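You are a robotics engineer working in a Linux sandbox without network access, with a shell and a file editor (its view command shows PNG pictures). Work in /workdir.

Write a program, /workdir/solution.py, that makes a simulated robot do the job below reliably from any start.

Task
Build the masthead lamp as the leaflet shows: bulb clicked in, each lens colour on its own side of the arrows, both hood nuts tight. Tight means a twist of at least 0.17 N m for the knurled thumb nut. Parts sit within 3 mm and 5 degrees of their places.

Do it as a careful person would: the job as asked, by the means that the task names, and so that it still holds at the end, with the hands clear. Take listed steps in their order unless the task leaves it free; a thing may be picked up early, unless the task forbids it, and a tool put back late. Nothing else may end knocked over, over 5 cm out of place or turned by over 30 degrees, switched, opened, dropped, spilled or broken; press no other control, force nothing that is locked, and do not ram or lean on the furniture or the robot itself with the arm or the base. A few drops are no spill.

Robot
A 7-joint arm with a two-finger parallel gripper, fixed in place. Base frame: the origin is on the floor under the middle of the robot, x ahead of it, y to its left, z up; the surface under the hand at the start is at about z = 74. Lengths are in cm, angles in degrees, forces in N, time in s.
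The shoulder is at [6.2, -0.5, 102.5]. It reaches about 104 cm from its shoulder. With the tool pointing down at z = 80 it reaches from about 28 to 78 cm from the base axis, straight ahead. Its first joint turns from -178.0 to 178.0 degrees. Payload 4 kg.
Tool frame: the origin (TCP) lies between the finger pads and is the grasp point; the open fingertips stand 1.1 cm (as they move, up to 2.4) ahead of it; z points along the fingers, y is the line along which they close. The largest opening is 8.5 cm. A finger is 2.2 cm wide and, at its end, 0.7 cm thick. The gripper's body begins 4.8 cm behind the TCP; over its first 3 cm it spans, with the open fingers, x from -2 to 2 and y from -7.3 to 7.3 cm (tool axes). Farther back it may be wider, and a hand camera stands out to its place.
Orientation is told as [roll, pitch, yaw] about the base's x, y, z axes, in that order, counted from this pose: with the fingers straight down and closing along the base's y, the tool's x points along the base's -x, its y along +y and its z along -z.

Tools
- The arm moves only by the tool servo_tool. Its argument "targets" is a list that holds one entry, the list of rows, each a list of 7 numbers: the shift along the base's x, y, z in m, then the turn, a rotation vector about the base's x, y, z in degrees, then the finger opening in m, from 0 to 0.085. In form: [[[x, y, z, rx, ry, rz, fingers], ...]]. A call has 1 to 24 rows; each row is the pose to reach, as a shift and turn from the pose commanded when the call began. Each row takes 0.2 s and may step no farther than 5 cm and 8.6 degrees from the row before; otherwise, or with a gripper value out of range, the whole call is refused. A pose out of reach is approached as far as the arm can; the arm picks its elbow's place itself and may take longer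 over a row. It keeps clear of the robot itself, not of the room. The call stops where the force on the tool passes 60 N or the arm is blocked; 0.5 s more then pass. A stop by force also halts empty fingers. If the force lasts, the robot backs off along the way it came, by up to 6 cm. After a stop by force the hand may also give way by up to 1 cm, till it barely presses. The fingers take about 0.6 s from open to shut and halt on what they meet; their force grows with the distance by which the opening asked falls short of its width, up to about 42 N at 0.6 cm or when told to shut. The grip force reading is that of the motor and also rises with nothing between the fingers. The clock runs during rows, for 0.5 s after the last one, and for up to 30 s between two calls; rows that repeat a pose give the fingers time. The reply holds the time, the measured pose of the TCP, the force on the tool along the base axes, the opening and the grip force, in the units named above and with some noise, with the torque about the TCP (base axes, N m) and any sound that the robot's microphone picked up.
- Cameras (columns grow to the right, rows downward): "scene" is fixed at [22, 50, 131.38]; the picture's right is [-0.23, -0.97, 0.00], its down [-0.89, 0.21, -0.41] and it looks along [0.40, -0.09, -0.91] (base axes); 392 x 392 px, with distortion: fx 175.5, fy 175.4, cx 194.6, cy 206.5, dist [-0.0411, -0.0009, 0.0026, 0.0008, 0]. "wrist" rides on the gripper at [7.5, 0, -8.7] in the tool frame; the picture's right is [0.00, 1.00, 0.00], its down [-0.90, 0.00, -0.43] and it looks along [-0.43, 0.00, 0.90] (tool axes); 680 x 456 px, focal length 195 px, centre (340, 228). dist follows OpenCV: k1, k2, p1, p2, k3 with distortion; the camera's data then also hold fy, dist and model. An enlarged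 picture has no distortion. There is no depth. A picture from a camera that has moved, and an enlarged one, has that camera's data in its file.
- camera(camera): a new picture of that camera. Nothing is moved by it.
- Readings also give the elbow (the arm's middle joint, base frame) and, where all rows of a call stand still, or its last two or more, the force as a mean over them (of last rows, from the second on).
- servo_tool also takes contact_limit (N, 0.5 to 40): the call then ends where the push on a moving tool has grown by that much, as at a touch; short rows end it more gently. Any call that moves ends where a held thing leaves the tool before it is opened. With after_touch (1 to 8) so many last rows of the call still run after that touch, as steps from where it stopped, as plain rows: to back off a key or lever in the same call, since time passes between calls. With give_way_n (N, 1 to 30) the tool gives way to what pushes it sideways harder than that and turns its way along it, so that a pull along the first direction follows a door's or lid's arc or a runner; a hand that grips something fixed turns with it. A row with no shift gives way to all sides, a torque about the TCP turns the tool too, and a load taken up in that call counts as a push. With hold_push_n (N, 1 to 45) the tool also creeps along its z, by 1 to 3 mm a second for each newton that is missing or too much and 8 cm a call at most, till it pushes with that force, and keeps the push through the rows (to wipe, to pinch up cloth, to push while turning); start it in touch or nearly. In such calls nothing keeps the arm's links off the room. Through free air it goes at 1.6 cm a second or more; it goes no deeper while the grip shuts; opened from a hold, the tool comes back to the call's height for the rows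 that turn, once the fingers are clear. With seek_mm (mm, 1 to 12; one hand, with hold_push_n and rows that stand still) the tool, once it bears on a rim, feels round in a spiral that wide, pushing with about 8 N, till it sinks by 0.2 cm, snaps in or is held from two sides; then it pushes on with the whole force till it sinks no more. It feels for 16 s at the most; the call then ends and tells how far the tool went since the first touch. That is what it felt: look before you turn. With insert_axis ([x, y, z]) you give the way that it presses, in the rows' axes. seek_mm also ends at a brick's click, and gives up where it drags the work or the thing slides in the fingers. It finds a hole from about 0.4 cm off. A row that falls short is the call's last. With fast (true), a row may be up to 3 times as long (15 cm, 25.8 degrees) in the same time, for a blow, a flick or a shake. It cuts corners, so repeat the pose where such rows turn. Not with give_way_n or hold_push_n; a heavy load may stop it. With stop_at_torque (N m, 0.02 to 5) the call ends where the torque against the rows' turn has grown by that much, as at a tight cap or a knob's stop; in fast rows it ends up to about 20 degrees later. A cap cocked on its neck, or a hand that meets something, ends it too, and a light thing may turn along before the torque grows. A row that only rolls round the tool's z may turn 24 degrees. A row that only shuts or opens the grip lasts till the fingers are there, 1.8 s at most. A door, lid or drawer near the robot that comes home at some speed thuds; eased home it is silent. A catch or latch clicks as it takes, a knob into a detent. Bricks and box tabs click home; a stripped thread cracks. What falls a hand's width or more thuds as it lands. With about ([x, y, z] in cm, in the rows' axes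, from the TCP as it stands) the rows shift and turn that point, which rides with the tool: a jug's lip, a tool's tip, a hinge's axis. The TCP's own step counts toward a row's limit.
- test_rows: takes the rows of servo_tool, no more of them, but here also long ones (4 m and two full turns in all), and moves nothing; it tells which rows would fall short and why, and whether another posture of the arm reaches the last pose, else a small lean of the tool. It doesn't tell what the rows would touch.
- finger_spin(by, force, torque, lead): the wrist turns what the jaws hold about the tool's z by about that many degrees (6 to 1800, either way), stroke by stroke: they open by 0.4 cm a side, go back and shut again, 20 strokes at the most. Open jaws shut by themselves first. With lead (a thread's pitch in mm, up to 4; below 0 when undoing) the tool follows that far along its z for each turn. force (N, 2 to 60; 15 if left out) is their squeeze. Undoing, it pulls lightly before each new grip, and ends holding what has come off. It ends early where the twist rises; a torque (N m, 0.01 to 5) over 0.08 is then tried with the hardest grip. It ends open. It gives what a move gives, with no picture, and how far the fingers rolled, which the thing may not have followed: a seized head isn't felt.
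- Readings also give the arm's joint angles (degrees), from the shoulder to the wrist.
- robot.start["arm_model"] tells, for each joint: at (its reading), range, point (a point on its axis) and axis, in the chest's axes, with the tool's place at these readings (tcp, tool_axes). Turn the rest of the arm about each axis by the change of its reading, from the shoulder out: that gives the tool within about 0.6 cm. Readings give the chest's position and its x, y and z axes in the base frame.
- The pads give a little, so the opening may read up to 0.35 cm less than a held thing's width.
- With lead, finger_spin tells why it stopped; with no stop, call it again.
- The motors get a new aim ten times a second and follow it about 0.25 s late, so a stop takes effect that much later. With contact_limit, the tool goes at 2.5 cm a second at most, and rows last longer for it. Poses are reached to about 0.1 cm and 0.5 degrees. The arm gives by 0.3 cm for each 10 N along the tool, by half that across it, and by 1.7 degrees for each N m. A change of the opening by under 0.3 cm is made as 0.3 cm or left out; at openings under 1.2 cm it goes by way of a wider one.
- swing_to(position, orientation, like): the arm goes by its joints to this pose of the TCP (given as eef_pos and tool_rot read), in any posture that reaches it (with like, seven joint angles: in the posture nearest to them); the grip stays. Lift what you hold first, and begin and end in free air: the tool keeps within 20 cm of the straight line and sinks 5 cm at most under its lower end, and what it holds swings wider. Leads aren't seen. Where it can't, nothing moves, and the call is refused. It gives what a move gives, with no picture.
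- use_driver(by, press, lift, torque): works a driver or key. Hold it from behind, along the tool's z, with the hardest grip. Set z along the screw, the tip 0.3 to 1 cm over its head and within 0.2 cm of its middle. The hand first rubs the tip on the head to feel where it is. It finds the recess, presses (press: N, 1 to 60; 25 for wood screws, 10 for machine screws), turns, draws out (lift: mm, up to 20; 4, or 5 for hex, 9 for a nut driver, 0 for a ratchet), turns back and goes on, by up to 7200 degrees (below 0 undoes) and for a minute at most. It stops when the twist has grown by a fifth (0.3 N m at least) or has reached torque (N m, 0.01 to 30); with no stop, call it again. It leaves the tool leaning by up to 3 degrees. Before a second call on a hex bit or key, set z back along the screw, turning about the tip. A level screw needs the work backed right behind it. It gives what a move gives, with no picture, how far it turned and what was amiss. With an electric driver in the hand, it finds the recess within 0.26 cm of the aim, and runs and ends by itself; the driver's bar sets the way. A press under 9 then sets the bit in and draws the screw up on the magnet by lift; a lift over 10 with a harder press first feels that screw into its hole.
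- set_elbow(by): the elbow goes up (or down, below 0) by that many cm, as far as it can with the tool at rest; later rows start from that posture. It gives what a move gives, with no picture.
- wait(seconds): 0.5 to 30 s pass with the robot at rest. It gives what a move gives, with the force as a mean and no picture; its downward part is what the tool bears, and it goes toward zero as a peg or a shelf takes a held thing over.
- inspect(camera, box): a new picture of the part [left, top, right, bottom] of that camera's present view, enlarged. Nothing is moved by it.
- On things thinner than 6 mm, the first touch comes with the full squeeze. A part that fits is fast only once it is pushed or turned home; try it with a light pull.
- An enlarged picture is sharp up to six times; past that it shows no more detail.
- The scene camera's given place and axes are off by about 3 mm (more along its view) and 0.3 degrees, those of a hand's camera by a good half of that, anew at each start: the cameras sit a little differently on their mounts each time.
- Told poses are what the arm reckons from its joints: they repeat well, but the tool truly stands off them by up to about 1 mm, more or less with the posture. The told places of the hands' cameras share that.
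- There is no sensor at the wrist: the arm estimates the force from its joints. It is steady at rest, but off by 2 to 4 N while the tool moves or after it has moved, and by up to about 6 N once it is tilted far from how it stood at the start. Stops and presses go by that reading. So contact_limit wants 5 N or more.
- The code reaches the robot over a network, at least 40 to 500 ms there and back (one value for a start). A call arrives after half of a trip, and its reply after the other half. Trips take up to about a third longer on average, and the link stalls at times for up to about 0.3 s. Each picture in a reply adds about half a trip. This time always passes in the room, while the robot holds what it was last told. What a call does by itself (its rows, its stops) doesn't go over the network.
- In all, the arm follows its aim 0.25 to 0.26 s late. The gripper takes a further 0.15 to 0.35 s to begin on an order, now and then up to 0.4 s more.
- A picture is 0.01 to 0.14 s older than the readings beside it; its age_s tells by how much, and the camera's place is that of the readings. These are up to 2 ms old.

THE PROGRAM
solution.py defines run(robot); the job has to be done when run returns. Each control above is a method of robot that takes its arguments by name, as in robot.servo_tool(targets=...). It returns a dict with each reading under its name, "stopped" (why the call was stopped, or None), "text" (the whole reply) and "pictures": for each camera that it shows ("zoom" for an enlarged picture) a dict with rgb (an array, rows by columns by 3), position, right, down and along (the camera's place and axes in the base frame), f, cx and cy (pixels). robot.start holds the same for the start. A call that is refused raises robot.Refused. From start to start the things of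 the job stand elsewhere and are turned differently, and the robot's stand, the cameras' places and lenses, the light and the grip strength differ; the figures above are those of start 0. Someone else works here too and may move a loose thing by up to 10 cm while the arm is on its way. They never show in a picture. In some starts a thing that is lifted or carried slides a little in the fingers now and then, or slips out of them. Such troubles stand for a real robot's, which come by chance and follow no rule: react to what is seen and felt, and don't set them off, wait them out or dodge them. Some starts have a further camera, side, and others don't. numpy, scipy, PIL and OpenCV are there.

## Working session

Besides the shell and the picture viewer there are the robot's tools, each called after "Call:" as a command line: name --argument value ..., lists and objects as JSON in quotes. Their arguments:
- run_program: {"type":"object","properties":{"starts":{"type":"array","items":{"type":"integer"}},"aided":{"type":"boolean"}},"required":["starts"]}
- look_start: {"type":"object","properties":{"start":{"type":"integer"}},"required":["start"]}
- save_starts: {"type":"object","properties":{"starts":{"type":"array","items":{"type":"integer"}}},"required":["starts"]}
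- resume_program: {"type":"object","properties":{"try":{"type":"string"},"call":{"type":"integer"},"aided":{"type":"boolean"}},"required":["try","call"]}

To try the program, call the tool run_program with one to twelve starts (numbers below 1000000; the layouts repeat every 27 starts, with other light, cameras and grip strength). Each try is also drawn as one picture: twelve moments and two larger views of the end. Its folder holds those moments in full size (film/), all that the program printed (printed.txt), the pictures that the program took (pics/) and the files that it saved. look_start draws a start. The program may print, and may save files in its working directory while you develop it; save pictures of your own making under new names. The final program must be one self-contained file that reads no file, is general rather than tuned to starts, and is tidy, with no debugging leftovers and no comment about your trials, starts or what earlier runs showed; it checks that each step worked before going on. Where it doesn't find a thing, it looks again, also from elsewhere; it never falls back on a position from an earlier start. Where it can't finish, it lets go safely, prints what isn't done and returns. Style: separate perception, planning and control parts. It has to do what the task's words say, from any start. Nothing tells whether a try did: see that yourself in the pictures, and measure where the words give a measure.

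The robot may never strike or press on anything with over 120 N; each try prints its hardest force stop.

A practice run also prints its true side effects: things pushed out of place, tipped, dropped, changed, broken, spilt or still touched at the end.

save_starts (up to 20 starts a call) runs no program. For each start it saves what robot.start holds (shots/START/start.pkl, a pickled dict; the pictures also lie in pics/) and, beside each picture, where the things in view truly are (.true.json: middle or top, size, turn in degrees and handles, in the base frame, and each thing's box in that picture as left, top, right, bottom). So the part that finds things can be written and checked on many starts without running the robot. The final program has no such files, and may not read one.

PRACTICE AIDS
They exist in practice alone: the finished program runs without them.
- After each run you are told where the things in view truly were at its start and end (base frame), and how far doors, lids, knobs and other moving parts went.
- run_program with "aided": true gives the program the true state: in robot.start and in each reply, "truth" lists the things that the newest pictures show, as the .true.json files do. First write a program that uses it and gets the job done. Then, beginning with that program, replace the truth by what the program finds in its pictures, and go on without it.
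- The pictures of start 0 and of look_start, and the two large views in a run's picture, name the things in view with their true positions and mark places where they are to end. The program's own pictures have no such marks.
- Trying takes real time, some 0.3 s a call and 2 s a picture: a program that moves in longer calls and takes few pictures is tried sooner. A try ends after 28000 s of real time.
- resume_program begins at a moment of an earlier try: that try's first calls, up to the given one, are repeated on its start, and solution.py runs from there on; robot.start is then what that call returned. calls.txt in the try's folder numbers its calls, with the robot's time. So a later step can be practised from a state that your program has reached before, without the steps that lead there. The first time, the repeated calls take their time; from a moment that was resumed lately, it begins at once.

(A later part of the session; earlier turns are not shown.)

```bash
cd /workdir && cat src/30_perception.py
```

```text
# ----------------------------------------------------------------------------
# Perception
# ----------------------------------------------------------------------------

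Fit = collections.namedtuple("Fit", "pose support count")
Matches = collections.namedtuple("Matches", "points pixels normals weights scale")

TOLD_MOUNT = Pose([7.5, 0.0, -8.7], turn(Y, -25.48) @ turn(Z, 90))
ON_BOARD = np.array([0.5, 0.5, 0.0, 0.0, 0.0, 8.0])
ANYHOW = np.array([0.3, 0.3, 0.3, 3.0, 3.0, 3.0])
HELD_FAST = np.array([0.022, 0.06, 0.022, 0.3, 0.4, 0.8])
SLIDING = np.array([0.4, 0.08, 0.4, 1.5, 4.0, 4.0])
MIN_SUPPORT, GOOD_SUPPORT = 0.55, 0.72
COARSE, FINE = (0.8, 0.5, 0.3, 0.15), (0.4, 0.25, 0.12, 0.07)


def camera_pose(picture):
    axes = np.array([picture["right"], picture["down"], picture["along"]]).T
    return Pose(picture["position"], Rotation.from_matrix(axes).as_matrix())


def sample(image, pixels):
    pixels = np.atleast_3d(pixels).astype(np.float32)
    return cv2.remap(image, pixels[..., 0], pixels[..., 1], cv2.INTER_LINEAR, borderMode=cv2.BORDER_REPLICATE)


def solve(residuals, start, sigmas, scale):
    """Robust least squares; each unknown is drawn to zero by its sigma, and held there where that is 0."""
    x = start.copy()
    free = np.flatnonzero(sigmas)
    for _ in range(3):
        errors, weights = residuals(x)
        slopes = np.stack([(residuals(x + 1e-3 * np.eye(len(x))[i])[0] - errors) / 1e-3 for i in free], axis=1)
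        weights = weights / (scale * (1 + (errors / scale) ** 2)) ** 2
        prior = 1 / sigmas[free] ** 2
        x[free] -= np.linalg.solve(slopes.T @ (slopes * weights[:, None]) + np.diag(prior),
                                   slopes.T @ (weights * errors) + prior * x[free])
    return x


class View:
    """A picture of the hand camera, with the tool's pose and the camera's mount on the tool."""

    def __init__(self, picture, mount, opening):
        self.tool = camera_pose(picture) @ TOLD_MOUNT.inverse()
        self.camera = self.tool @ mount
        self.opening = round(opening, 1)
        self.focal = picture["f"]
        self.centre = np.array([picture["cx"], picture["cy"]]) - 0.5
        self.rgb = np.asarray(picture["rgb"])
        self.size = np.array(self.rgb.shape[1::-1])
        self.image = cv2.GaussianBlur(self.rgb.astype(np.float32), (0, 0), 1.0)
        slopes = np.linalg.norm(self.image[::3, 1:] - self.image[::3, :-1], axis=2)
        self.grain = max(1.0, float(np.median(slopes)))

    def project(self, points, camera=None):
        local = (camera or self.camera).local(points)
        return self.centre + self.focal * local[..., :2] / np.maximum(local[..., 2:], 0.1)

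    def scale(self, point):
        """Pixels to a centimetre at a point."""
        return self.focal / max(self.camera.local(point)[2], 1.0)

    def sees(self, points, blockers=(), hand=True):
        pixels = self.project(points)
        seen = ((pixels > 3) & (pixels < self.size - 4)).all(axis=1)
        eye = self.camera.p
        if hand:
            seen &= ~sight_blocker(self.opening).hides(self.tool.local(points), self.tool.local(eye), 0.08)
        for shape, pose in blockers:
            ends = self.project(pose.apply(shape.corners))
            near = seen & ((pixels > ends.min(axis=0)) & (pixels < ends.max(axis=0))).all(axis=1)
            if near.any():
                seen[near] = ~shape.hides(pose.local(points[near]), pose.local(eye))
        return seen

    def match(self, shape, pose, reach, blockers=(), hand=True):
        """For each visible edge point of the shape, the picture's nearest strong edge within reach (cm)."""
        edges = shape.edges(pose.local(self.camera.p))
        edges = edges[self.sees(pose.apply(edges[:, :3]), [(shape, pose), *blockers], hand)]
        scale = self.scale(pose.apply(shape.middle))
        if not len(edges):
            return Matches(np.zeros((0, 3)), np.zeros((0, 2)), np.zeros((0, 2)), np.zeros(0), scale)
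        pixels = self.project(pose.apply(edges[:, :3]))
        along = unit(self.project(pose.apply(edges[:, :3] + 0.01 * edges[:, 3:])) - pixels + 1e-9)
        normals = along @ [[0, 1], [-1, 0]]
        span = max(2.0, reach * scale)
        steps = np.arange(-int(span) - 2, int(span) + 2.1, 0.5)
        track = pixels[:, None] + steps[:, None] * normals[:, None]
        profile = sum(sample(self.image, track + k * along[:, None]) for k in (-2, 0, 2)) / 3
        slope = np.linalg.norm(profile[:, 2:] - profile[:, :-2], axis=2) / self.grain
        before, here, after = slope[:, :-2], slope[:, 1:-1], slope[:, 2:]
        steps = steps[2:-2]
        strength = here / (here + 4.0) * ((here >= before) & (here > after) & (here > 2.0))
        best = (strength * np.exp(-(steps / span) ** 2)).argmax(axis=1)
        at = (np.arange(len(best)), best)
        offsets = steps[best] + 0.25 * (before[at] - after[at]) / np.minimum(before[at] - 2 * here[at] + after[at], -1e-6)
        offsets = np.where(strength[at] > 0, offsets, 0.0)
        return Matches(edges[:, :3], pixels + offsets[:, None] * normals, normals, strength[at], scale)

    def misfit(self, matches, pose, camera=None):
        """Distances in cm between the shape's edges and the picture's."""
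        pixels = self.project(pose.apply(matches.points), camera)
        return ((pixels - matches.pixels) * matches.normals).sum(axis=1) / matches.scale

    def mask(self, known):
        """One for each pixel that shows neither the hand nor one of the known things."""
        mask = np.ones(self.rgb.shape[:2], np.float32)
        for shape, pose in [(sight_blocker(self.opening), self.tool), *known]:
            for piece in shape.pieces:
                pixels = np.clip(self.project(pose.apply(piece)), -20000, 20000)
                cv2.fillConvexPoly(mask, cv2.convexHull(pixels.round().astype(np.int32)), 0.0)
        return cv2.erode(mask, np.ones((5, 5)))

    def colour(self, points, blockers=()):
        points = points[self.sees(points, blockers)]
        return sample(self.image, self.project(points)[None])[0] if len(points) else np.zeros((0, 3))


def judge(shape, pose, views, blockers=(), hand=True):
    """The share of the shape's visible edge points that lie on an edge of the pictures."""
    hits = []
    for view in views:
        matches = view.match(shape, pose, 0.08, blockers, hand)
        tolerance = max(0.05, 0.9 / matches.scale)
        hits.append(np.minimum(matches.weights / 0.6, 1) * np.exp(-(view.misfit(matches, pose) / tolerance) ** 2 / 2))
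    hits = np.concatenate(hits)
    return Fit(pose, float(hits.sum() / (len(hits) + 5)), len(hits))


def refine(shape, pose, views, sigmas, blockers=(), reaches=FINE, axes=np.eye(3), pivot=None, step=np.zeros(6), hand=True):
    """Fit a shape to the pictures' edges. The sigmas (cm, degrees) say how free it is along and about the axes."""
    pivot = pose.apply(shape.middle) if pivot is None else pivot

    def placed(x):
        return pose.nudged(np.r_[axes @ x[:3], axes @ x[3:]], pivot)

    def residuals(x):
        trial = placed(x)
        return (np.concatenate([view.misfit(m, trial) for view, m in zip(views, matches)]),
                np.concatenate([m.weights for m in matches]))

    for reach in reaches:
        matches = [view.match(shape, placed(step), reach, blockers, hand) for view in views]
        step = solve(residuals, np.array(step, float), np.asarray(sigmas, float), reach / 2)
    return judge(shape, placed(step), views, blockers, hand)


def search(shape, pose, views, sigmas, spreads, **options):
    """The best of several fits that begin at steps spread along and about the axes."""
    steps = itertools.product(*[(0.0, -spread, spread) if spread else (0.0,) for spread in spreads])
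    return max((refine(shape, pose, views, sigmas, step=step, **options) for step in steps), key=lambda fit: fit.support)


def calibrate(lamp, views, pad_views, mount):
    """The camera's true mount and the lamp's pose, from pictures of the lamp and of the finger pads."""
    sigmas = np.array([1, 1, 1, 0, 0, 2, 0.3, 0.3, 0.3, 0.2, 0.2, 0.2])
    loose, spreads = [1, 1, 0.5, 0, 0, 1], [0.6, 0.6, 0, 0, 0, 0]
    lamps = [search(LAMP, lamp, [view], loose, spreads).pose for view in views]
    tools = [search(pads_shape(view.opening), view.tool, [view], loose, spreads, hand=False).pose for view in pad_views]

    def residuals(x):
        pose, trial = lamp.nudged(x[:6]), mount.nudged(x[6:])
        errors = [view.misfit(m, pose, view.tool @ trial) for view, m in zip(views, on_lamp)]
        errors += [view.misfit(m, view.tool, view.tool @ trial) for view, m in zip(pad_views, on_pads)]
        return np.concatenate(errors), np.concatenate([m.weights for m in on_lamp] + [2 * m.weights for m in on_pads])

    step = np.zeros(12)
    for scale in (1.0, 0.1, 0.04, 0.03):
        on_lamp = [view.match(LAMP, pose, 0.08) for view, pose in zip(views, lamps)]
        on_pads = [view.match(pads_shape(view.opening), pose, 0.08, hand=False) for view, pose in zip(pad_views, tools)]
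        step = solve(residuals, step, sigmas, scale)
        lamps, tools = [lamp.nudged(step[:6])] * len(views), [view.tool for view in pad_views]
        for view in views + pad_views:
            view.camera = view.tool @ mount.nudged(step[6:])
    return mount.nudged(step[6:]), judge(LAMP, lamps[0], views)


class EdgeMap:
    """Edge directions of several pictures, laid onto level planes over a patch of a frame's x-y plane."""

    def __init__(self, views, frame, low, high, cell, known=(), hints=None):
        self.views, self.frame, self.cell = views, frame, cell
        self.masks = [view.mask(known) for view in views]
        self.hints = hints or self.masks
        self.low = np.asarray(low, float)
        self.shape = tuple(np.ceil((np.asarray(high) - low) / cell).astype(int))
        self.border = int(11.0 / cell)
        self.layers = {}

    def layer(self, height):
        """Cosine and sine of twice the edge direction, scaled by the edge's strength."""
        level = round(height / self.cell)
        if level not in self.layers:
            xs, ys = (low + self.cell / 2 * (np.arange(2 * (n + 2 * self.border)) - 2 * self.border)
                      for low, n in zip(self.low, self.shape))
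            points = self.frame.apply(np.stack(np.broadcast_arrays(xs[:, None], ys, level * self.cell), axis=-1))
            total, count = 0.0, 0.0
            for view, mask, hint in zip(self.views, self.masks, self.hints):
                pixels = view.project(points)
                seen = sample(mask, pixels) * ((pixels > 1) & (pixels < view.size - 2)).all(axis=-1)
                blur = max(0.3, 0.2 * self.cell * view.scale(points[len(xs) // 2, len(ys) // 2]))
                flat = sample(cv2.GaussianBlur(view.rgb, (0, 0), blur), pixels).astype(np.float32)
                slope = cv2.Sobel(flat, -1, 0, 1) + 1j * cv2.Sobel(flat, -1, 1, 0)
                field = -(slope ** 2).sum(axis=2)
                total = total + seen * sample(hint, pixels) * field / (np.abs(field) + 70.0 ** 2)
                count = count + seen
            total = total / np.maximum(count, 1.0) ** 0.75
            smooth = cv2.GaussianBlur(np.dstack([total.real, total.imag]).astype(np.float32), (0, 0), 0.8)[::2, ::2]
            self.layers[level] = np.ascontiguousarray(smooth.transpose(2, 0, 1))
        return self.layers[level]

    def find(self, shape, rest, yaws, count):
        """The likeliest poses of a shape that lies as in its pose of rest, turned by one of the yaws."""
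        above = rest.local([0.0, 0.0, 1e4])
        edges = shape.edges(above)
        edges = edges[~shape.hides(edges[:, :3], above) & (np.abs(edges[:, 3:] @ rest.R[2]) < 0.7)]
        edges = edges[::1 + len(edges) // 160]
        weights = 1 / (np.abs(edges[:, 3:] @ edges[:, 3:].T) ** 8).sum(axis=1)
        scores = np.zeros((len(yaws), *self.shape), np.float32)
        for score, yaw in zip(scores, yaws):
            pose = Pose(R=turn(Z, yaw)) @ rest
            tangents = edges[:, 3:] @ pose.R.T
            twice = 2 * np.arctan2(tangents[:, 1], tangents[:, 0])
            factors = np.float32([weights * np.cos(twice), weights * np.sin(twice)]).T
            for point, (cosine, sine) in zip(pose.apply(edges[:, :3]), factors):
                i, j = np.round(point[:2] / self.cell).astype(int) + self.border
                patch = self.layer(point[2])[:, i:i + self.shape[0], j:j + self.shape[1]]
                score += cosine * patch[0] + sine * patch[1]
        poses = []
        for _ in range(count):
            k, i, j = np.unravel_index(scores.argmax(), scores.shape)
            poses.append(self.frame @ Pose([*(self.low + self.cell * np.array([i, j])), 0], turn(Z, yaws[k])) @ rest)
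            near = int(1.2 / self.cell)
            alike = np.abs(wrap(np.asarray(yaws) - yaws[k])) < 35
            scores[alike, max(i - near, 0):i + near + 1, max(j - near, 0):j + near + 1] = -np.inf
        return poses


def is_red(r, g, b):
    return r > 1.6 * np.maximum(g, b)


def is_green(r, g, b):
    return g > 1.45 * r


def is_white(r, g, b):
    return (np.minimum(g, b) > 1.08) & (r < 1.2 * b)


def is_yellow(r, g, b):
    return (g > 1.2 * b) & (r > g) & (r < 1.6 * g)


def board_colour(views, lamp):
    grid = np.stack(np.meshgrid(*np.linspace(BOARD_LOW + 2, BOARD_HIGH - 2, 40).T, [0.0]), axis=-1).reshape(-1, 3)
    return np.median(np.vstack([view.colour(lamp.apply(grid), [(LAMP, lamp)]) for view in views]), axis=0)


def find_lamp(view, frame):
    """The lamp base in a wide picture, ahead of a frame that lies at about the board's height."""
    guesses = EdgeMap([view], frame, [10, -50], [80, 50], 0.5).find(LAMP, Pose(), np.arange(0, 360, 7.5), 8)
    fits = [refine(LAMP, guess, [view], [1, 1, 0.5, 0, 0, 8], reaches=COARSE) for guess in guesses]
    fits = [fit for fit in fits if fit.count > 280 and fit.support > 0.65]
    return max(fits, key=lambda fit: fit.support).pose if fits else None


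def find_part(part, views, frame, low, high, cell, known, grey):
    """The best fit of a part that rests on a patch of the frame's x-y plane, clear of the known things, or None."""
    shape, hints = part.shape, []
    for view in views:
        size = 2 * int(part.margin * view.scale(frame.apply([*np.add(low, high) / 2, 0]))) + 3
        tinted = part.tint(*np.moveaxis(view.image / grey, 2, 0)).astype(np.float32)
        hints.append(cv2.dilate(tinted * view.mask(known), np.ones((size, size))))
    edge_map = EdgeMap(views, frame, low, high, cell, known, hints)

    def polished(fit):
        if fit.support < GOOD_SUPPORT:
            fit = search(shape, fit.pose, views, ON_BOARD, [0.8, 0.8, 0, 0, 0, 0], blockers=known)
        return search(shape, fit.pose, views, ON_BOARD, [0.35, 0.35, 0, 0, 0, 4], blockers=known, reaches=FINE[1:])

    def plausible(fit):
        colours = np.vstack([view.colour(fit.pose.apply(shape.skin), [(shape, fit.pose), *known]) for view in views])
        return (fit.support > MIN_SUPPORT and fit.count >= 30 and gap(shape, fit.pose, known) > -0.3
                and len(colours) > 0 and part.tint(*(colours / grey).T).mean() > 0.08)

    def best_of(guesses):
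        rough = sorted((refine(shape, guess, views, ON_BOARD, known) for guess in guesses), key=lambda fit: -fit.support)
        rough = [fit for i, fit in enumerate(rough) if fit.support > 0.33 and fit.count >= 30
                 and all(np.linalg.norm(fit.pose.p - other.pose.p) > 0.4 for other in rough[:i])]
        return next(filter(plausible, map(polished, rough[:4])), None)

    fits = [best_of(edge_map.find(shape, rest.pose, rest.yaws, 8)) for rest in part.rests]
    best = max(filter(None, fits), key=lambda fit: fit.support, default=None)
    same = part.pose and best_of([part.pose])
    return same if same and (not best or same.support > best.support - 0.04) else best


def find_in_fingers(shape, grip, view):
    """The fit of a held part that may have slid since it sat in the tool's frame as grip says."""
    pose, options = view.tool @ grip, dict(axes=view.tool.R, pivot=view.tool.apply(Z * 1.5))
    fast = refine(shape, pose, [view], HELD_FAST, reaches=FINE[1:], **options)
    slid = max((search(shape, pose.raised(-sag), [view], SLIDING, [0.4, 0, 0, 0, 0, 3], **options)
                for sag in (-0.3, 0.0, 0.4, 0.8, 1.3, 1.8)), key=lambda fit: fit.support)
    if max(fast.support, slid.support) < GOOD_SUPPORT:
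        turned = search(shape, pose, [view], 2.5 * SLIDING, [0.8, 0, 0.8, 0, 10, 7], **options)
        slid = turned if turned.support > slid.support + 0.03 else slid
    return slid if slid.support > fast.support + 0.09 else fast


def has_moved(shape, pose, view, blockers):
    """Whether a thing is missing from a place that the picture shows."""
    fit = refine(shape, pose, [view], ON_BOARD / 4, blockers, reaches=FINE[1:])
    return fit.count > 35 and fit.support < 0.35
```

```bash
cd /workdir && cat src/40_planning.py src/50_control.py
```

```text
# ----------------------------------------------------------------------------
# Planning
# ----------------------------------------------------------------------------

JOINTS_LOW = np.array([-168, -100, -1, 16, -110, 14, -164])
JOINTS_HIGH = np.array([168, 110, 1, 142, 110, 112, 164])
JOINT_STEPS = np.array([3.0, 3.0, 3.0, 4.0, 5.0, 5.0, 7.0])


def tool_axes(yaw, tilt=0.0):
    """Fingers down with the camera towards the heading yaw; a tilt swings the fingertips that way too."""
    return turn(Z, yaw + 180) @ turn(Y, tilt) @ TOOL_DOWN


class Kinematics:
    """The arm's model, kept to postures with the elbow up."""

    def __init__(self, start):
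        model = start["arm_model"]
        chest = Pose(start["chest position"], Rotation.from_matrix(np.transpose(start["chest axes"])).as_matrix())
        self.angles = np.array(model["at"], float)
        self.points, self.axes = chest.apply(model["point"]), unit(model["axis"]) @ chest.R.T
        self.tool = chest @ Pose(model["tcp"], Rotation.from_matrix(np.transpose(model["tool_axes"])).as_matrix())

    def chain(self, angles):
        """The tool's pose, and a point and the axis of each joint."""
        turns = Rotation.from_rotvec(self.axes * (angles - self.angles)[:, None], degrees=True).as_matrix()
        link, points, axes = Pose(), [], []
        for point, axis, rot in zip(self.points, self.axes, turns):
            points.append(link.apply(point))
            axes.append(link.R @ axis)
            link = link @ Pose(point - rot @ point, rot)
        return link @ self.tool, np.array(points), np.array(axes)

    def outward(self, point):
        """The heading of a point from the arm's first axis."""
        return heading(point - self.points[0])

    def posture(self, pose):
        """Joint angles for a pose of the tool, and whether they reach it well within their ranges."""
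        outward = self.outward(pose.p)
        angles = np.array([outward, 30, 0, 80, 0, 70, wrap(heading(pose.R[:, 0]) - outward)], float)
        free = [0, 1, 3, 4, 5, 6]
        for _ in range(30):
            tool, points, axes = self.chain(angles)
            error = np.r_[pose.p - tool.p, 30 * np.radians(turn_vector(pose.R @ tool.R.T))]
            if np.abs(error).max() < 0.02:
                angles[6] = wrap(angles[6])
                return angles, bool(np.all((angles > JOINTS_LOW) & (angles < JOINTS_HIGH)))
            slopes = np.vstack([np.cross(axes, tool.p - points).T, 30 * axes.T])[:, free]
            step = np.degrees(np.linalg.solve(slopes.T @ slopes + 0.5 * np.eye(6), slopes.T @ error))
            angles[free] += step * min(1.0, 25 / np.abs(step).max())
        return angles, False

    def reaches(self, pose):
        return self.posture(pose)[1]

    def within_reach(self, pose):
        """The pose, shifted along its bearing from the arm as little as the arm's reach calls for."""
        bearing = polar(1.0, self.outward(pose.p))
        trials = (pose.shifted(bearing * shift) for shift in sorted(range(-24, 13, 2), key=abs))
        return next((trial for trial in trials if self.reaches(trial)), pose)

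    def between(self, start, goal):
        """Poses from start to goal along which all joints turn evenly."""
        first, last = self.posture(start)[0], self.posture(goal)[0]
        count = int(np.abs((last - first) / JOINT_STEPS).max()) + 1
        return [self.chain(first + (last - first) * i / count)[0] for i in range(1, count)] + [goal]


Grasp = collections.namedtuple("Grasp", "tool width opening cost")

# A way for a part to lie on the board: the yaws to look for, the grasps that shift it, the grasps that
# lean over it so that the hand can give it a quarter turn, and the poses that this turn leads to.
Rest = collections.namedtuple("Rest", "pose yaws grasps leaning turned", defaults=((), ()))

ALL_YAWS, FINE_YAWS = np.arange(0, 360, 15), np.arange(0, 360, 7.5)
ON_ITS_SIDE = turn(Y, 90)


def any_yaw(pose):
    return [pose @ Pose(R=turn(Z, yaw)) for yaw in ALL_YAWS]


def pinch(at, yaw, tilt, floor, width, room, cost=0.0, rest=Pose()):
    """A grasp of a resting part: the pads close on a point, with their lowest corner at the height floor."""
    axes, lean = tool_axes(yaw, tilt), np.radians(abs(tilt))
    back = (floor + fingertip(width) * np.cos(lean) + PAD_HALF_WIDTH * np.sin(lean) - at[2]) / np.cos(lean)
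    tool = rest.inverse() @ Pose(at - axes[:, 2] * back, axes)
    return Grasp(tool, width, min(width + room, WIDE_OPEN), cost + abs(tilt) / 12)


def hood_rests():
    grasps = [pinch(Z * 2.3, yaw, tilt, 1.45, 2 * KNOB_RADIUS, 1.6) for yaw in ALL_YAWS for tilt in (0, -12, 12, -24, 24)]
    return [Rest(Pose(), FINE_YAWS, grasps)]


def lens_rests(half_angle):
    """A lens stands, or lies as an arch on its two straight edges, or lies on its back."""
    standing = Pose([-LENS_INNER, 0, 0])
    grasps = [pinch(polar(4.2, along, LENS_HEIGHT - 1.2), along + side, tilt, LENS_HEIGHT - 2.5, 0.8, 1.6, abs(along) / 12)
              for along in (0, -12, 12, -24, 24, -34, 34) for side in (90, -90) for tilt in (0, -10, 10, -20, 20, -30, 30)]
    rests = [Rest(standing, FINE_YAWS, grasps)]
    arch = Pose([-LENS_HEIGHT / 2, 0, -polar(LENS_INNER, half_angle)[0]], turn(X, 180) @ ON_ITS_SIDE)
    for pose in (arch, Pose([-LENS_HEIGHT / 2, 0, LENS_OUTER], ON_ITS_SIDE)):
        _, half_width, edge = np.abs(pose.apply(polar(LENS_OUTER, half_angle)))
        floor = max(-0.11, edge - 1.3)
        grasps = [pinch(Z * edge, yaw, 0, max(floor, 0.05), 2 * half_width, 1.3, 1, pose) for yaw in (0, 180)]
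        grasps += [pinch(Z * 1.5, yaw, tilt, 0.3, LENS_HEIGHT, 1.3, 0, pose) for yaw in (90, -90) for tilt in (0, -15, 15)]
        leaning = [pinch([-1.2, 0, floor], yaw, tilt, floor, 2 * half_width, 1.3, 0, pose) for yaw, tilt in ((180, 45), (0, -45))]
        rests.append(Rest(pose, FINE_YAWS[:24], grasps, leaning, [standing]))
    return rests


def bulb_rests():
    lying, width = Pose([-BULB_LENGTH / 2, 0, BULB_RADIUS + 0.03], ON_ITS_SIDE), 2 * BULB_RADIUS
    upright = [pinch(Z * 3.2, yaw, 0, 2.1, width, 1.3) for yaw in ALL_YAWS]
    across = [pinch([0.7, 0, BULB_RADIUS], yaw, tilt, 0.15 + lift, width, room, 2 * lift + 1.4 - room, lying)
              for yaw in (0, 180) for tilt in (0, -15, 15, -30, 30) for room in (1.4, 0.8) for lift in (0, 0.4)]
    lengthwise = [pinch([0, 0, BULB_RADIUS], yaw, tilt, 0.55, BULB_LENGTH, 1.2, 3, lying)
                  for yaw in (90, -90) for tilt in (0, -15, 15)]
    leaning = [pinch([0.8, 0, BULB_RADIUS], 180, lean, 0.15, width, room, abs(lean - 45) / 5 - lean / 12 + cost, lying)
               for lean in (45, 37, 53) for room, cost in ((1.4, 0), (0.8, 1))]
    return [Rest(Pose(), [0], upright), Rest(lying, FINE_YAWS, across + lengthwise, leaning)]


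def nut_grasps(tilts, rest=Pose()):
    return [pinch(Z * 1.0, yaw, tilt, 0.2, NUT_WIDTH, 1.4, 0, rest) for yaw in ALL_YAWS for tilt in tilts]


def nut_rests():
    """A nut stands on its collar, or on its rim, or lies upside down."""
    on_rim, upside_down = Pose([-0.9, 0, NUT_RADIUS], ON_ITS_SIDE), Pose(Z * NUT_HEIGHT, turn(Y, 180))
    tilts, leans = (0, -12, 12, -24, 24), ((180, 45), (0, -45))
    rim_grasps = [pinch(Z * NUT_RADIUS, yaw, tilt, 0.3, width, 1.4, 0, on_rim)
                  for yaw, width in ((0, NUT_WIDTH), (180, NUT_WIDTH), (90, NUT_HEIGHT), (-90, NUT_HEIGHT)) for tilt in tilts]
    rim_leaning = [pinch([0.4, 0, NUT_RADIUS], yaw, tilt, 0.1, NUT_WIDTH, 1.4, 0, on_rim) for yaw, tilt in leans]
    top_leaning = [pinch(Z * 1.18, bearing + yaw, tilt, -0.08, NUT_WIDTH, 1.4, 0, upside_down)
                   for bearing in ALL_YAWS[::2] for yaw, tilt in leans]
    return [Rest(Pose(), [0], nut_grasps(tilts)),
            Rest(on_rim, ALL_YAWS, rim_grasps, rim_leaning, [Pose()]),
            Rest(upside_down, [0], nut_grasps(tilts, upside_down), top_leaning, any_yaw(on_rim)[::2])]


class Part:
    """A loose part: how it looks and may lie, and where it was last seen."""

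    def __init__(self, name, shape, tint, rests, margin=0.5):
        self.name, self.shape, self.tint, self.rests, self.margin = name, shape, tint, rests, margin
        self.pose = self.seat = None
        self.fitted = False

    @property
    def rest(self):
        return max(self.rests, key=lambda rest: rest.pose.R[2] @ self.pose.R[2])

    @property
    def upright(self):
        return self.rest is self.rests[0]


class Bench:
    """What stands where, and the hand's ways among it."""

    def __init__(self, model, lamp, parts):
        self.model, self.lamp, self.parts = model, lamp, parts
        self.ring = lamp @ Pose(RING_AT)

    def things(self, *without):
        fixed = [(LAMP, self.lamp), (FITTINGS, self.lamp), (RING, self.ring)]
        return fixed + [(part.shape, part.pose) for part in self.parts if part.pose and part not in without]

    def on_board(self, part):
        return self.lamp.local(part.pose.apply(part.shape.corners))[:, 2].min() < 0.3

    def cleared(self, tool, opening, load=np.zeros((0, 3))):
        """The tool's pose, raised until the hand and its load (points in the tool's frame) pass over everything."""
        x, y, z = self.lamp.local(tool.apply(np.vstack([hand_shape(opening).corners, load]))).T
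        floor = np.interp(np.hypot(x, y), [11, 18], [POST_TOP + HOOD_HEIGHT + 1.5, LENS_HEIGHT + 1.5])
        return tool.raised(max(0.0, (floor - z).max()))

    def strain(self, tool, grasp, part):
        """How awkward it is to hold the part with the tool at this pose; infinite where it cannot be done."""
        hand = hand_shape(grasp.opening)
        if abs(tool.R[2, 1]) > 0.2 or self.lamp.local(tool.apply(hand.corners))[:, 2].min() < 0.03:
            return np.inf
        angles, reached = self.model.posture(tool)
        if not reached or not self.model.reaches(self.cleared(tool, grasp.opening, grasp.tool.local(part.shape.corners))):
            return np.inf
        room = min(gap(hand, tool, self.things(part), 1.0), gap(LEAFLET_ROOM, self.lamp, [(hand, tool)], 1.0))
        return np.inf if room < 0.12 else 5 * (1.0 - room) + (angles[6] / 150) ** 4

    def best_goal(self, part, grasp, goals):
        return min(((self.strain(goal @ grasp.tool, grasp, part), goal) for goal in goals), key=lambda pair: pair[0])

    def choose(self, part, pose, grasps, goals):
        """The grasp and goal that bring the part from the pose to one of the goals most easily, or None."""
        least, best = np.inf, None
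        for grasp in sorted(grasps, key=lambda grasp: grasp.cost):
            if grasp.cost > least - 0.2:
                break
            cost = grasp.cost + self.strain(pose @ grasp.tool, grasp, part)
            if cost < least - 0.2:
                strain, goal = self.best_goal(part, grasp, goals)
                if cost + strain < least:
                    least, best = cost + strain, (grasp, goal)
        return best

    def free_spots(self, part, near):
        """Points of the board with room around them and within easy reach, the nearest first."""
        grid = self.lamp.apply([[x, y, 0] for x in range(-8, 16, 3) for y in range(-33, 34, 3)])
        reach = np.linalg.norm((grid - self.model.points[0])[:, :2], axis=1)
        grid = grid[(reach > 36) & (reach < 62)]
        taken = np.vstack([pose.apply(shape.skin[::7]) for shape, pose in self.things(part)])
        room = np.array([np.linalg.norm((taken - spot)[:, :2], axis=1).min() for spot in grid]) - part.shape.radius
        cost = np.linalg.norm(grid - near, axis=1) + 8 * np.maximum(0, 5 - room)
        return [grid[i] for i in np.argsort(cost) if room[i] > 0.8]

    def stands(self, part):
        """Where a part that is not upright can be put after a quarter turn; the bulb stands only in the ring."""
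        if part.shape is BULB:
            return any_yaw(self.ring)
        spots = self.free_spots(part, part.pose.apply(part.shape.middle))[:3]
        return [Pose(spot, turn(Z, yaw)) @ pose for spot in spots for yaw in ALL_YAWS[::2] for pose in part.rest.turned]

    def detour(self, part, grasps, goals):
        """A grasp and a place on the board from which one of the grasps leads to one of the goals, or None."""
        middle = part.pose.apply(part.shape.middle)
        for spot in self.free_spots(part, middle)[:12]:
            for yaw in sorted(range(-180, 180, 45), key=abs):
                place = part.pose.nudged(np.r_[(spot - middle) * [1, 1, 0], 0, 0, yaw], middle)
                place = place.raised(self.lamp.p[2] - place.apply(part.shape.corners)[:, 2].min())
                plan = self.choose(part, part.pose, part.rest.grasps, [place])
                if plan and self.choose(part, place, grasps, goals):
                    return plan
        return None
# ----------------------------------------------------------------------------
# Control
# ----------------------------------------------------------------------------

class Mishap(Exception):
    """A step did not work out."""


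def straight(start, goal, step=4.0):
    """Poses along a straight line, each within one row's step of the one before."""
    shift, spin = goal.p - start.p, turn_vector(goal.R @ start.R.T)
    count = int(max(np.linalg.norm(shift) / step, np.linalg.norm(spin) / 8.0)) + 1
    return [start.nudged(np.r_[shift, spin] * i / count) for i in range(1, count + 1)]


class Arm:
    """Moves the tool and the fingers, and keeps track of what was last commanded."""

    def __init__(self, robot):
        self.robot = robot
        self.model = Kinematics(robot.start)
        self.reading = robot.start
        self.aim = self.pose
        self.opening = WIDE_OPEN
        self.clicks = 0

    @property
    def pose(self):
        rot = Rotation.from_euler("xyz", self.reading["tool_rot"], degrees=True).as_matrix()
        return Pose(self.reading["eef_pos"], rot @ TOOL_DOWN)

    @property
    def width(self):
        return self.reading["grip_width"]

    def near(self, goal, distance=0.5, angle=2.0):
        pose = self.pose
        return np.linalg.norm(goal.p - pose.p) < distance and np.linalg.norm(turn_vector(goal.R @ pose.R.T)) < angle

    def follow(self, poses, give=2.0, **options):
        """Runs through the poses row by row; False if the robot stopped short or gave by more than so much."""
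        while poses:
            rows = []
            for pose in poses[:24]:
                spin = turn_vector(pose.R @ self.aim.R.T)
                if rows and (np.linalg.norm(spin) > 150 or np.linalg.norm(spin - rows[-1][3:6]) > 8.5):
                    break
                rows.append(np.r_[(pose.p - self.aim.p) / 100, spin, self.opening / 100])
            self.reading = self.robot.servo_tool(targets=[np.array(rows).tolist()], **options)
            self.aim, poses = poses[len(rows) - 1], poses[len(rows):]
            self.clicks += any(sound in str(self.reading.get("heard")) for sound in ("snap", "click"))
            if self.reading["stopped"] or not self.near(self.aim, give, 6.0):
                self.aim = self.pose
                if "left the tool" in str(self.reading["stopped"]):
                    raise Mishap("the part slipped out of the fingers")
                return False
        return True

    def move(self, *goals, step=4.0, **options):
        """Goes through the goals along straight lines."""
        poses = [pose for a, b in zip((self.aim, *goals), goals) for pose in straight(a, b, step)]
        return self.follow(poses, **options)

    def go(self, *goals, step=4.0):
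        """Moves through free air and makes sure that the tool arrives."""
        arrived = self.move(*goals, step=step)
        if arrived and not self.near(goals[-1], 0.3, 1.2):
            self.rest()
            self.aim = self.pose
            arrived = self.move(goals[-1], step=1.0)
        if not arrived or not self.near(goals[-1]):
            raise Mishap("the hand did not get where it was sent")

    def press(self, point, most):
        """Presses down on a point harder and harder, easing any sideways push, until it clicks or takes that force."""
        for _ in range(30):
            force = np.array(self.reading["ft_force"])
            if self.clicks or force[2] > most or self.pose.p[2] < point[2] - 0.8:
                return
            sideways = (0.015 * force + 0.5 * (point - self.pose.p)) * [1, 1, 0]
            if not self.follow([self.aim.shifted(sideways - 0.2 * Z)], give=np.inf):
                return

    def set_fingers(self, opening):
        self.opening = opening
        self.follow([self.aim] * 2)

    def swing(self, goal):
        """Goes by the joints to the goal, into the posture with the elbow up."""
        orientation = Rotation.from_matrix(goal.R @ TOOL_DOWN).as_euler("xyz", degrees=True)
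        try:
            self.robot.swing_to(position=goal.p.tolist(), orientation=orientation.tolist(),
                                like=self.model.posture(goal)[0].tolist())
        except self.robot.Refused:
            return False
        self.rest()
        self.aim = goal if self.near(goal) else self.pose
        return self.near(goal)

    def spin(self, degrees, torque):
        """Turns a nut; returns how far the fingers rolled and whether the twist reached the torque."""
        self.reading = self.robot.finger_spin(by=degrees, force=15, torque=torque, lead=float(np.sign(degrees)) * 10 * PITCH)
        self.aim, self.opening = self.pose, round(self.width, 1)
        return self.reading["fingers rolled"], "torque asked" in str(self.reading["stopped"])

    def lift_elbow(self):
        if abs(self.reading["joint angles"][2]) > 40:
            self.reading = self.robot.set_elbow(by=15)

    def rest(self, seconds=0.5):
        self.reading = self.robot.wait(seconds=seconds)


class Camera:
    """Takes the hand camera's pictures."""

    def __init__(self, arm):
        self.arm = arm
        self.mount = TOLD_MOUNT
        self.whole = self.view(arm.robot.start["pictures"]["wrist"])

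    def view(self, picture):
        return View(picture, self.mount, max(self.arm.width, 0.0))

    def wide(self):
        return self.view(self.arm.robot.camera(camera="wrist")["pictures"]["wrist"])

    def zoom(self, points):
        """An enlarged picture that holds the points."""
        size = self.whole.size
        pixels = np.clip(self.whole.project(points, self.arm.pose @ self.mount), 0, size)
        low, high = pixels.min(axis=0), pixels.max(axis=0)
        half = size / 2 * np.clip(((high - low) / size).max(), 1 / 6, 1)
        middle = np.clip((low + high) / 2, half, size - half)
        window = np.r_[middle - half, middle + half].round().astype(int).tolist()
        return self.view(self.arm.robot.inspect(camera="wrist", box=window)["pictures"]["zoom"])
```

```bash
cd /workdir && cat src/60_job.py
```

```text
# ----------------------------------------------------------------------------
# The job
# ----------------------------------------------------------------------------

TABLE_HEIGHT = 74.0
TOUCH, HARDEST_PRESS = 7, 54
TIGHTENING, LEAST_TIGHTENING = 0.3, 0.22


class Builder:
    def __init__(self, robot):
        self.arm = Arm(robot)
        self.model = self.arm.model
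        self.camera = Camera(self.arm)
        self.hood = Part("hood", HOOD, is_yellow, hood_rests())
        self.red = Part("red lens", SIDE_LENS, is_red, lens_rests(SIDE_HALF_ANGLE))
        self.green = Part("green lens", SIDE_LENS, is_green, lens_rests(SIDE_HALF_ANGLE))
        self.white = Part("white lens", STERN_LENS, is_white, lens_rests(STERN_HALF_ANGLE), margin=1.5)
        self.bulb = Part("bulb", BULB, is_yellow, bulb_rests(), margin=2.2)
        self.nuts = [Part("nut", NUT, is_yellow, nut_rests()) for _ in range(2)]
        self.parts = [self.hood, self.red, self.green, self.white, self.bulb, *self.nuts]
        self.bench = self.grey = None
        self.held = self.grasp = self.grip = self.taken_from = None

    # Getting about

    def cleared(self, tool):
        load = self.grip.apply(self.held.shape.corners) if self.held else np.zeros((0, 3))
        return self.bench.cleared(tool, self.arm.opening, load)

    def rise(self):
        """Draws the hand straight up until it is clear of everything."""
        clear = self.cleared(self.arm.aim)
        if clear.p[2] > self.arm.aim.p[2] + 0.3:
            self.arm.go(clear, step=1.0)

    def travel(self, goal):
        """Takes the hand and what it holds to the goal, or as far down over it as clears everything."""
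        self.rise()
        self.arm.go(*map(self.cleared, self.model.between(self.arm.aim, self.cleared(goal))))
        self.arm.lift_elbow()

    def look_at(self, shape, pose, margin):
        view = self.camera.zoom(pose.apply(shape.bounds(margin)))
        self.arm.aim = view.tool
        return view

    # Finding things

    def find_bench(self):
        foot = self.model.points[0] * [1, 1, 0]
        ahead = self.model.outward(self.arm.pose.p)
        height = TABLE_HEIGHT + 38
        self.arm.move(self.arm.aim.raised(max(0.0, height - self.arm.aim.p[2])), Pose(foot + polar(46, ahead, height), self.arm.aim.R))
        for bearing in ahead + np.array([0, -35, 35, -70, 70]):
            lookouts = (Pose(foot + polar(reach, bearing, height), tool_axes(bearing + yaw, 8)) for yaw in (0, 25, -25) for reach in (46, 52))
            if any(self.arm.swing(lookout) for lookout in lookouts):
                lamp = find_lamp(self.camera.wide(), Pose(foot + Z * (TABLE_HEIGHT + BOARD_THICKNESS), turn(Z, bearing)))
                if lamp:
                    self.bench = Bench(self.model, lamp, self.parts)
                    return self.calibrate_camera()
        raise Mishap("the lamp base was not found")

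    def calibrate_camera(self):
        lamp, views, pad_views = self.bench.lamp, [], []
        outward = self.model.outward(lamp.p)
        for yaw, opening in ((-120, WIDE_OPEN), (-40, 2.5), (40, 6.0), (120, WIDE_OPEN)):
            self.travel(self.model.within_reach(Pose(lamp.p + Z * 20, tool_axes(outward + yaw))))
            views.append(self.look_at(LAMP, lamp, 0))
            if opening < WIDE_OPEN:
                self.arm.set_fingers(opening)
                pad_views.append(self.look_at(pads_shape(opening), self.arm.aim, 0.6))
                self.arm.opening = WIDE_OPEN
        mount, fit = calibrate(lamp, views, pad_views, self.camera.mount)
        if fit.support < 0.6:
            raise Mishap("the camera's pictures of the lamp base do not agree")
        self.camera.mount = mount
        self.bench = Bench(self.model, fit.pose, self.parts)

    def survey(self):
        """Looks over the whole board for the parts that are still loose."""
        lamp, views = self.bench.lamp, []
        self.rise()
        self.arm.opening = WIDE_OPEN
        for y in np.array([-22, 0, 22]) * (1 if lamp.local(self.arm.aim.p)[1] < 0 else -1):
            self.travel(self.model.within_reach(Pose(lamp.apply([8, y, 31]), tool_axes(heading(-lamp.R[:, 0])))))
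            patch = box([BOARD_LOW[0], max(1.3 * y - 26, -42), 0], [BOARD_HIGH[0], min(1.3 * y + 26, 42), LENS_HEIGHT])
            views.append(self.camera.zoom(lamp.apply(patch)))
        self.grey = board_colour(views, lamp)
        loose = [part for part in self.parts if not part.fitted]
        for part in loose:
            part.pose = None
        for part in loose:
            fit = find_part(part, views, lamp, BOARD_LOW, BOARD_HIGH, 0.25, self.bench.things(), self.grey)
            part.pose = fit and fit.pose

    def comb(self, part):
        """Goes over the board patch by patch, from close by, until a part shows; returns its pose or None."""
        for y, x in itertools.product((-30, -10, 10, 30), (-5, 12)):
            frame = self.bench.lamp @ Pose([x, y, 0])
            self.travel(self.model.within_reach(Pose(frame.p + Z * 16, tool_axes(self.model.outward(frame.p)))))
            view = self.camera.zoom(frame.apply(box([-13, -14, 0], [13, 14, 3])))
            fit = find_part(part, [view], frame, [-11, -12], [11, 12], 0.2, self.bench.things(part), self.grey)
            if fit:
                return fit.pose
        return None

    def seek(self, part):
        """Looks for a part all over the board, then at the seat it was on its way to, then more closely."""
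        self.survey()
        if not part.pose and part.seat:
            self.travel(self.model.within_reach(Pose(part.seat.p, self.arm.aim.R)))
            part.pose = self.seen_near(part, part.seat, (0.0, 0.7, 1.4, 2.1))
        part.pose = part.pose or self.comb(part)
        if not part.pose:
            raise Mishap(f"the {part.name} was not found")

    def seen_near(self, part, pose, heights=(0.0,)):
        """Where a close look shows a part that should be about at a pose, or that much higher; else None."""
        view = self.look_at(part.shape, pose, 0.8 + max(heights) / 2)
        fits = [search(part.shape, pose.raised(height), [view], ANYHOW, [0, 0, 0.35, 0, 0, 0], blockers=self.bench.things(part))
                for height in heights]
        fit = max(fits, key=lambda fit: fit.support)
        return fit.pose if fit.support > MIN_SUPPORT - 0.05 else None

    def still_there(self, part):
        """Takes a close look at a loose part; False if it is not about where it was seen last."""
        before = part.pose
        if self.bench.on_board(part):
            view = self.look_at(part.shape, before, 1.5)
            frame = Pose([*before.apply(part.shape.middle)[:2], self.bench.lamp.p[2]], self.bench.lamp.R)
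            fit = find_part(part, [view], frame, [-3, -3], [3, 3], 0.2, self.bench.things(part), self.grey)
            part.pose = fit and fit.pose
        else:
            part.pose = self.seen_near(part, before)
        if part.pose and part.shape in (NUT, BULB) and angle_between(part.pose.R[:, 2], before.R[:, 2]) < 1:
            part.pose = Pose(part.pose.p, before.R)
        return bool(part.pose) and part.shape.apart(part.pose, before) < 0.7

    def neighbours_moved(self, part):
        """Whether one of the loose parts around a part has left its place."""
        near = [other for other in self.parts if other is not part and other.pose and not other.fitted
                and np.linalg.norm(other.pose.p - part.pose.p) < 22]
        view = self.camera.wide() if near else None
        return any(has_moved(other.shape, other.pose, view, self.bench.things(other)) for other in near)

    # Taking and leaving parts

    def take(self, part, grasp):
        """Closes the fingers on a part from the place above it."""
        arm = self.arm
        goal = part.pose @ grasp.tool
        arm.go(goal.raised(arm.aim.p[2] - goal.p[2]))
        if not arm.move(goal, step=0.5, contact_limit=TOUCH) and not arm.near(goal, 0.25):
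            raise Mishap(f"the fingers met something on their way to the {part.name}")
        view = self.look_at(part.shape, part.pose, 0.8)
        if has_moved(part.shape, part.pose, view, self.bench.things(part)):
            raise Mishap(f"the {part.name} is not between the fingers")
        self.held, self.grasp, self.grip = part, grasp, view.tool.inverse() @ part.pose
        self.taken_from, part.pose = part.pose, None
        arm.set_fingers(0.0)
        self.feel_grip()

    def fetch(self, part, goals, grasps=None):
        """Picks a part up, stood upright or shifted first if need be, to bring it to one of the goals; returns that goal."""
        wary = 2
        for _ in range(12):
            if not part.pose:
                self.seek(part)
            upright = part.upright
            task = (grasps or part.rest.grasps, goals) if upright else (part.rest.leaning, self.bench.stands(part))
            direct = self.bench.choose(part, part.pose, *task)
            plan = direct or self.bench.detour(part, *task)
            if not plan:
                part.pose = None
                raise Mishap(f"there is no way to take the {part.name}")
            grasp, goal = plan
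            self.rise()
            self.arm.opening = grasp.opening
            self.travel(part.pose @ grasp.tool)
            if not self.still_there(part):
                continue
            if wary and self.neighbours_moved(part):
                wary, part.pose = wary - 1, None
                continue
            self.take(part, grasp)
            if direct and upright:
                return goal
            if direct and part is self.bulb:
                self.insert(goal, (RING, self.bench.ring), [Z * (RING_HEIGHT + 1.5), Z * (RING_HEIGHT + 0.4)], 0.4)
            else:
                self.lower(goal)
            self.release(goal if goal.R[2, 2] > 0.9 or not direct else None)
        raise Mishap(f"the {part.name} could not be taken")

    def holding(self):
        return self.held is not None and abs(self.arm.width - self.grasp.width + 0.1) < 0.4

    def feel_grip(self):
        if not self.holding():
            raise Mishap(f"the fingers do not hold the {self.held.name}")

    def check_grip(self):
        """Looks how the part sits in the fingers now; False if the picture does not tell."""
        self.feel_grip()
        view = self.look_at(self.held.shape, self.arm.pose @ self.grip, 0.8)
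        fit = find_in_fingers(self.held.shape, self.grip, view)
        if fit.support > MIN_SUPPORT:
            self.grip = view.tool.inverse() @ fit.pose
        return fit.support > MIN_SUPPORT

    def bring(self, pose):
        """Brings the held part to a pose in free air; False if it is not sure to be there."""
        self.travel(pose @ self.grip.inverse())
        seen = self.check_grip()
        goal = pose @ self.grip.inverse()
        self.arm.move(goal.raised(max(0.0, self.arm.aim.p[2] - goal.p[2])), step=1.0)
        return self.arm.move(goal, step=0.5, contact_limit=TOUCH) and seen

    def feel_towards(self, pose, beyond=0.0):
        """Moves the held part to a pose, or so much lower, until it touches; returns how far above the pose it stays."""
        goal = pose @ self.grip.inverse()
        self.arm.move(goal.raised(-beyond), step=0.3, contact_limit=TOUCH)
        self.feel_grip()
        return self.arm.pose.p[2] - goal.p[2]

    def release(self, place):
        """Lets go of the held part, which is then taken to be at the place, and draws the hand clear."""
        self.held.pose, self.held = place, None
        self.arm.set_fingers(self.grasp.opening)
        self.rise()

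    def lower(self, place):
        """Brings the held part over a place and down until it bears there."""
        self.bring(place.raised(2.0))
        self.feel_towards(place, 1.0)

    def refit(self, shape, pose):
        """The motion that takes a fixed thing to where the hand camera sees it from here."""
        view = self.look_at(shape, pose, 0.5 if shape is RING else -1)
        blockers = [thing for thing in self.bench.things() if thing[0] is not shape] + [(self.held.shape, view.tool @ self.grip)]
        return refine(shape, pose, [view], [0.05, 0.05, 0.04, 0, 0, 0.15], blockers, reaches=FINE[1:]).pose @ pose.inverse()

    def try_seat(self, seat, height, slack):
        """Lowers the held part from a height into a seat; where it is held up by more than the slack, lifts it again."""
        if self.feel_towards(seat.raised(height)) < 0.2 and self.feel_towards(seat, 0.3) < slack:
            return True
        self.arm.move(seat.raised(height) @ self.grip.inverse(), step=0.5)
        return False

    def insert(self, seat, fixture, way, slack):
        """Leads the held part to its seat in a fixture by way of offsets in the seat's frame, and feels about if it must."""
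        self.held.seat = seat
        for radius, bearings in ((0, ()), (0.16, (0, 180, 60, 240, 120, 300)), (0.3, range(0, 360, 45))):
            if not self.bring(seat @ Pose(way[0])):
                raise Mishap(f"the {self.held.name} does not sit well in the fingers")
            aim = self.refit(*fixture) @ seat
            if all(self.feel_towards(aim @ Pose(offset)) < 0.2 for offset in way[1:-1]):
                for shift in [ORIGIN, *polar(radius, heading(self.arm.aim.R[:, 0]) + np.array(bearings))]:
                    if self.try_seat(aim.shifted(shift), way[-1][2], slack):
                        return
        raise Mishap(f"the {self.held.name} did not go into its place")

    def confirm(self, part, tolerance=0.45):
        """Makes sure by sight that a part which has been let go sits in its seat."""
        part.pose = self.seen_near(part, part.seat)
        if not part.pose or part.shape.apart(part.pose, part.seat) > tolerance:
            raise Mishap(f"the {part.name} does not sit in its place")
        part.pose, part.fitted = part.seat, True

    def recover(self):
        """Puts down what is held and draws the hand clear."""
        self.arm.rest()
        self.arm.aim = self.arm.pose
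        if self.holding():
            self.lower(self.taken_from)
            self.release(self.taken_from)
        elif self.held:
            self.held = None
            self.arm.set_fingers(min(self.arm.width + 1.0, WIDE_OPEN))
        if self.bench:
            self.rise()

    # The steps of the leaflet

    def get_ready(self):
        self.find_bench()
        self.survey()

    def fit_bulb(self):
        seat = self.fetch(self.bulb, any_yaw(self.bench.lamp.raised(BULB_SEAT)))
        depth, self.arm.clicks = SOCKET_TOP - BULB_SEAT, 0
        self.insert(seat, (LAMP, self.bench.lamp), [Z * (depth + 2.0), Z * (depth + 0.4)], 0.45)
        self.release(seat)
        self.confirm(self.bulb, 0.9)

    def click_bulb_in(self):
        """Presses on the bulb with the shut fingers, harder and harder until it clicks."""
        arm, bulb = self.arm, self.bulb
        arm.set_fingers(0.0)
        top = Pose(bulb.pose.p + Z * (BULB_LENGTH + fingertip(0.0)), tool_axes(heading(arm.aim.R[:, 0])))
        arm.go(top.raised(1.0), step=1.0)
        arm.move(top.raised(-0.5), step=0.25, contact_limit=TOUCH)
        arm.press(top.p, HARDEST_PRESS)
        arm.move(top, top.raised(3.0), step=0.7)
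        if not arm.clicks:
            raise Mishap("the bulb did not click in")

    def fit_lens(self, lens, angle):
        seat = self.fetch(lens, [self.bench.lamp @ Pose(Z * LENS_SEAT, turn(Z, angle))])
        over_posts, over_lip = Z * (POST_TOP - LENS_SEAT + 0.8), Z * (GROOVE_LIP - LENS_SEAT + 0.4)
        self.insert(seat, (LAMP, self.bench.lamp), [over_posts + X * 0.4, over_lip + X * 0.4, over_lip], 0.25)
        self.release(seat)
        self.confirm(lens)

    def fit_hood(self):
        seat = self.fetch(self.hood, [self.bench.lamp.raised(POST_TOP)])
        depth = STUD_TOP - POST_TOP
        self.insert(seat, (LAMP, self.bench.lamp), [Z * (depth + 0.8), Z * (depth + 0.3)], 0.28)
        self.release(seat)
        self.confirm(self.hood)

    def start_nut(self, nut, angle):
        seat = self.fetch(nut, any_yaw(self.bench.lamp @ Pose(polar(STUD_CIRCLE, angle, THREAD_START))), nut_grasps([0]))
        depth = STUD_TOP - THREAD_START
        self.insert(seat, (LAMP, self.bench.lamp), [Z * (depth + 1.2), Z * (depth + 0.4)], 0.35)
        self.held = None
        self.arm.spin(360, TIGHTENING)
        self.confirm(nut)

    def tighten(self, nut):
        """Turns a nut down until it lies on the hood and a fresh twist at the full torque no longer moves it."""
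        arm, lamp = self.arm, self.bench.lamp
        torque, idle = TIGHTENING, 0
        for _ in range(12):
            height = max(nut.pose.p[2] + 0.3, lamp.p[2] + NUT_SEAT + 0.65) + fingertip(2 * NUT_RADIUS)
            goal = Pose([*nut.pose.p[:2], height], tool_axes(heading(arm.aim.R[:, 0])))
            arm.opening = 2 * NUT_RADIUS + 1.1
            arm.go(goal.raised(max(0.0, arm.aim.p[2] - height)), goal, step=0.5)
            rolled, firm = arm.spin(720, torque)
            nut.pose = self.seen_near(nut, nut.pose.raised(-PITCH * rolled / 720)) or nut.pose.raised(-PITCH * rolled / 360)
            down = lamp.local(nut.pose.p)[2] < NUT_SEAT + 0.2
            if down and firm and rolled < 20:
                return
            idle += down and not firm
            if idle > 1:
                torque = LEAST_TIGHTENING
            if firm and not down and rolled < 20:
                arm.spin(-180, 2 * TIGHTENING)
        raise Mishap("the nut did not come tight")

    def steps(self):
        step = functools.partial
        return [("find the lamp and its parts", self.get_ready),
                ("put the bulb in", self.fit_bulb),
                ("click the bulb home", self.click_bulb_in),
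                ("fit the red lens", step(self.fit_lens, self.red, 56.25)),
                ("fit the green lens", step(self.fit_lens, self.green, -56.25)),
                ("fit the white lens", step(self.fit_lens, self.white, 180)),
                ("fit the hood", self.fit_hood),
                ("start the left nut", step(self.start_nut, self.nuts[0], POST_ANGLES[1])),
                ("tighten the left nut", step(self.tighten, self.nuts[0])),
                ("start the right nut", step(self.start_nut, self.nuts[1], POST_ANGLES[2])),
                ("tighten the right nut", step(self.tighten, self.nuts[1]))]

    def attempt(self, action):
        """Whether an action went through without a mishap."""
        try:
            action()
            return True
        except (Mishap, self.arm.robot.Refused) as trouble:
            print(f"Trouble: {trouble}.")
            return False

    def persist(self, action):
        """Tries a step several times, with the hand cleared after each mishap."""
        for _ in range(10):
            if self.attempt(action):
                return True
            if not any(self.attempt(self.recover) for _ in range(3)):
                break
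        return False

    def withdraw(self):
        if self.held:
            self.arm.move(self.arm.aim.raised(-20), step=0.5, contact_limit=TOUCH)
            self.release(None)
        if self.bench:
            self.arm.go(self.cleared(self.arm.aim).raised(5), step=1.0)

    def build(self):
        """Works through the steps in their order; returns the names of those that are not done."""
        steps = self.steps()
        while steps and self.persist(steps[0][1]):
            steps.pop(0)
        self.attempt(self.withdraw)
        return [name for name, _ in steps]


def run(robot):
    undone = Builder(robot).build()
    print("Not done: " + "; ".join(undone) + "." if undone else "The lamp is built.")
```

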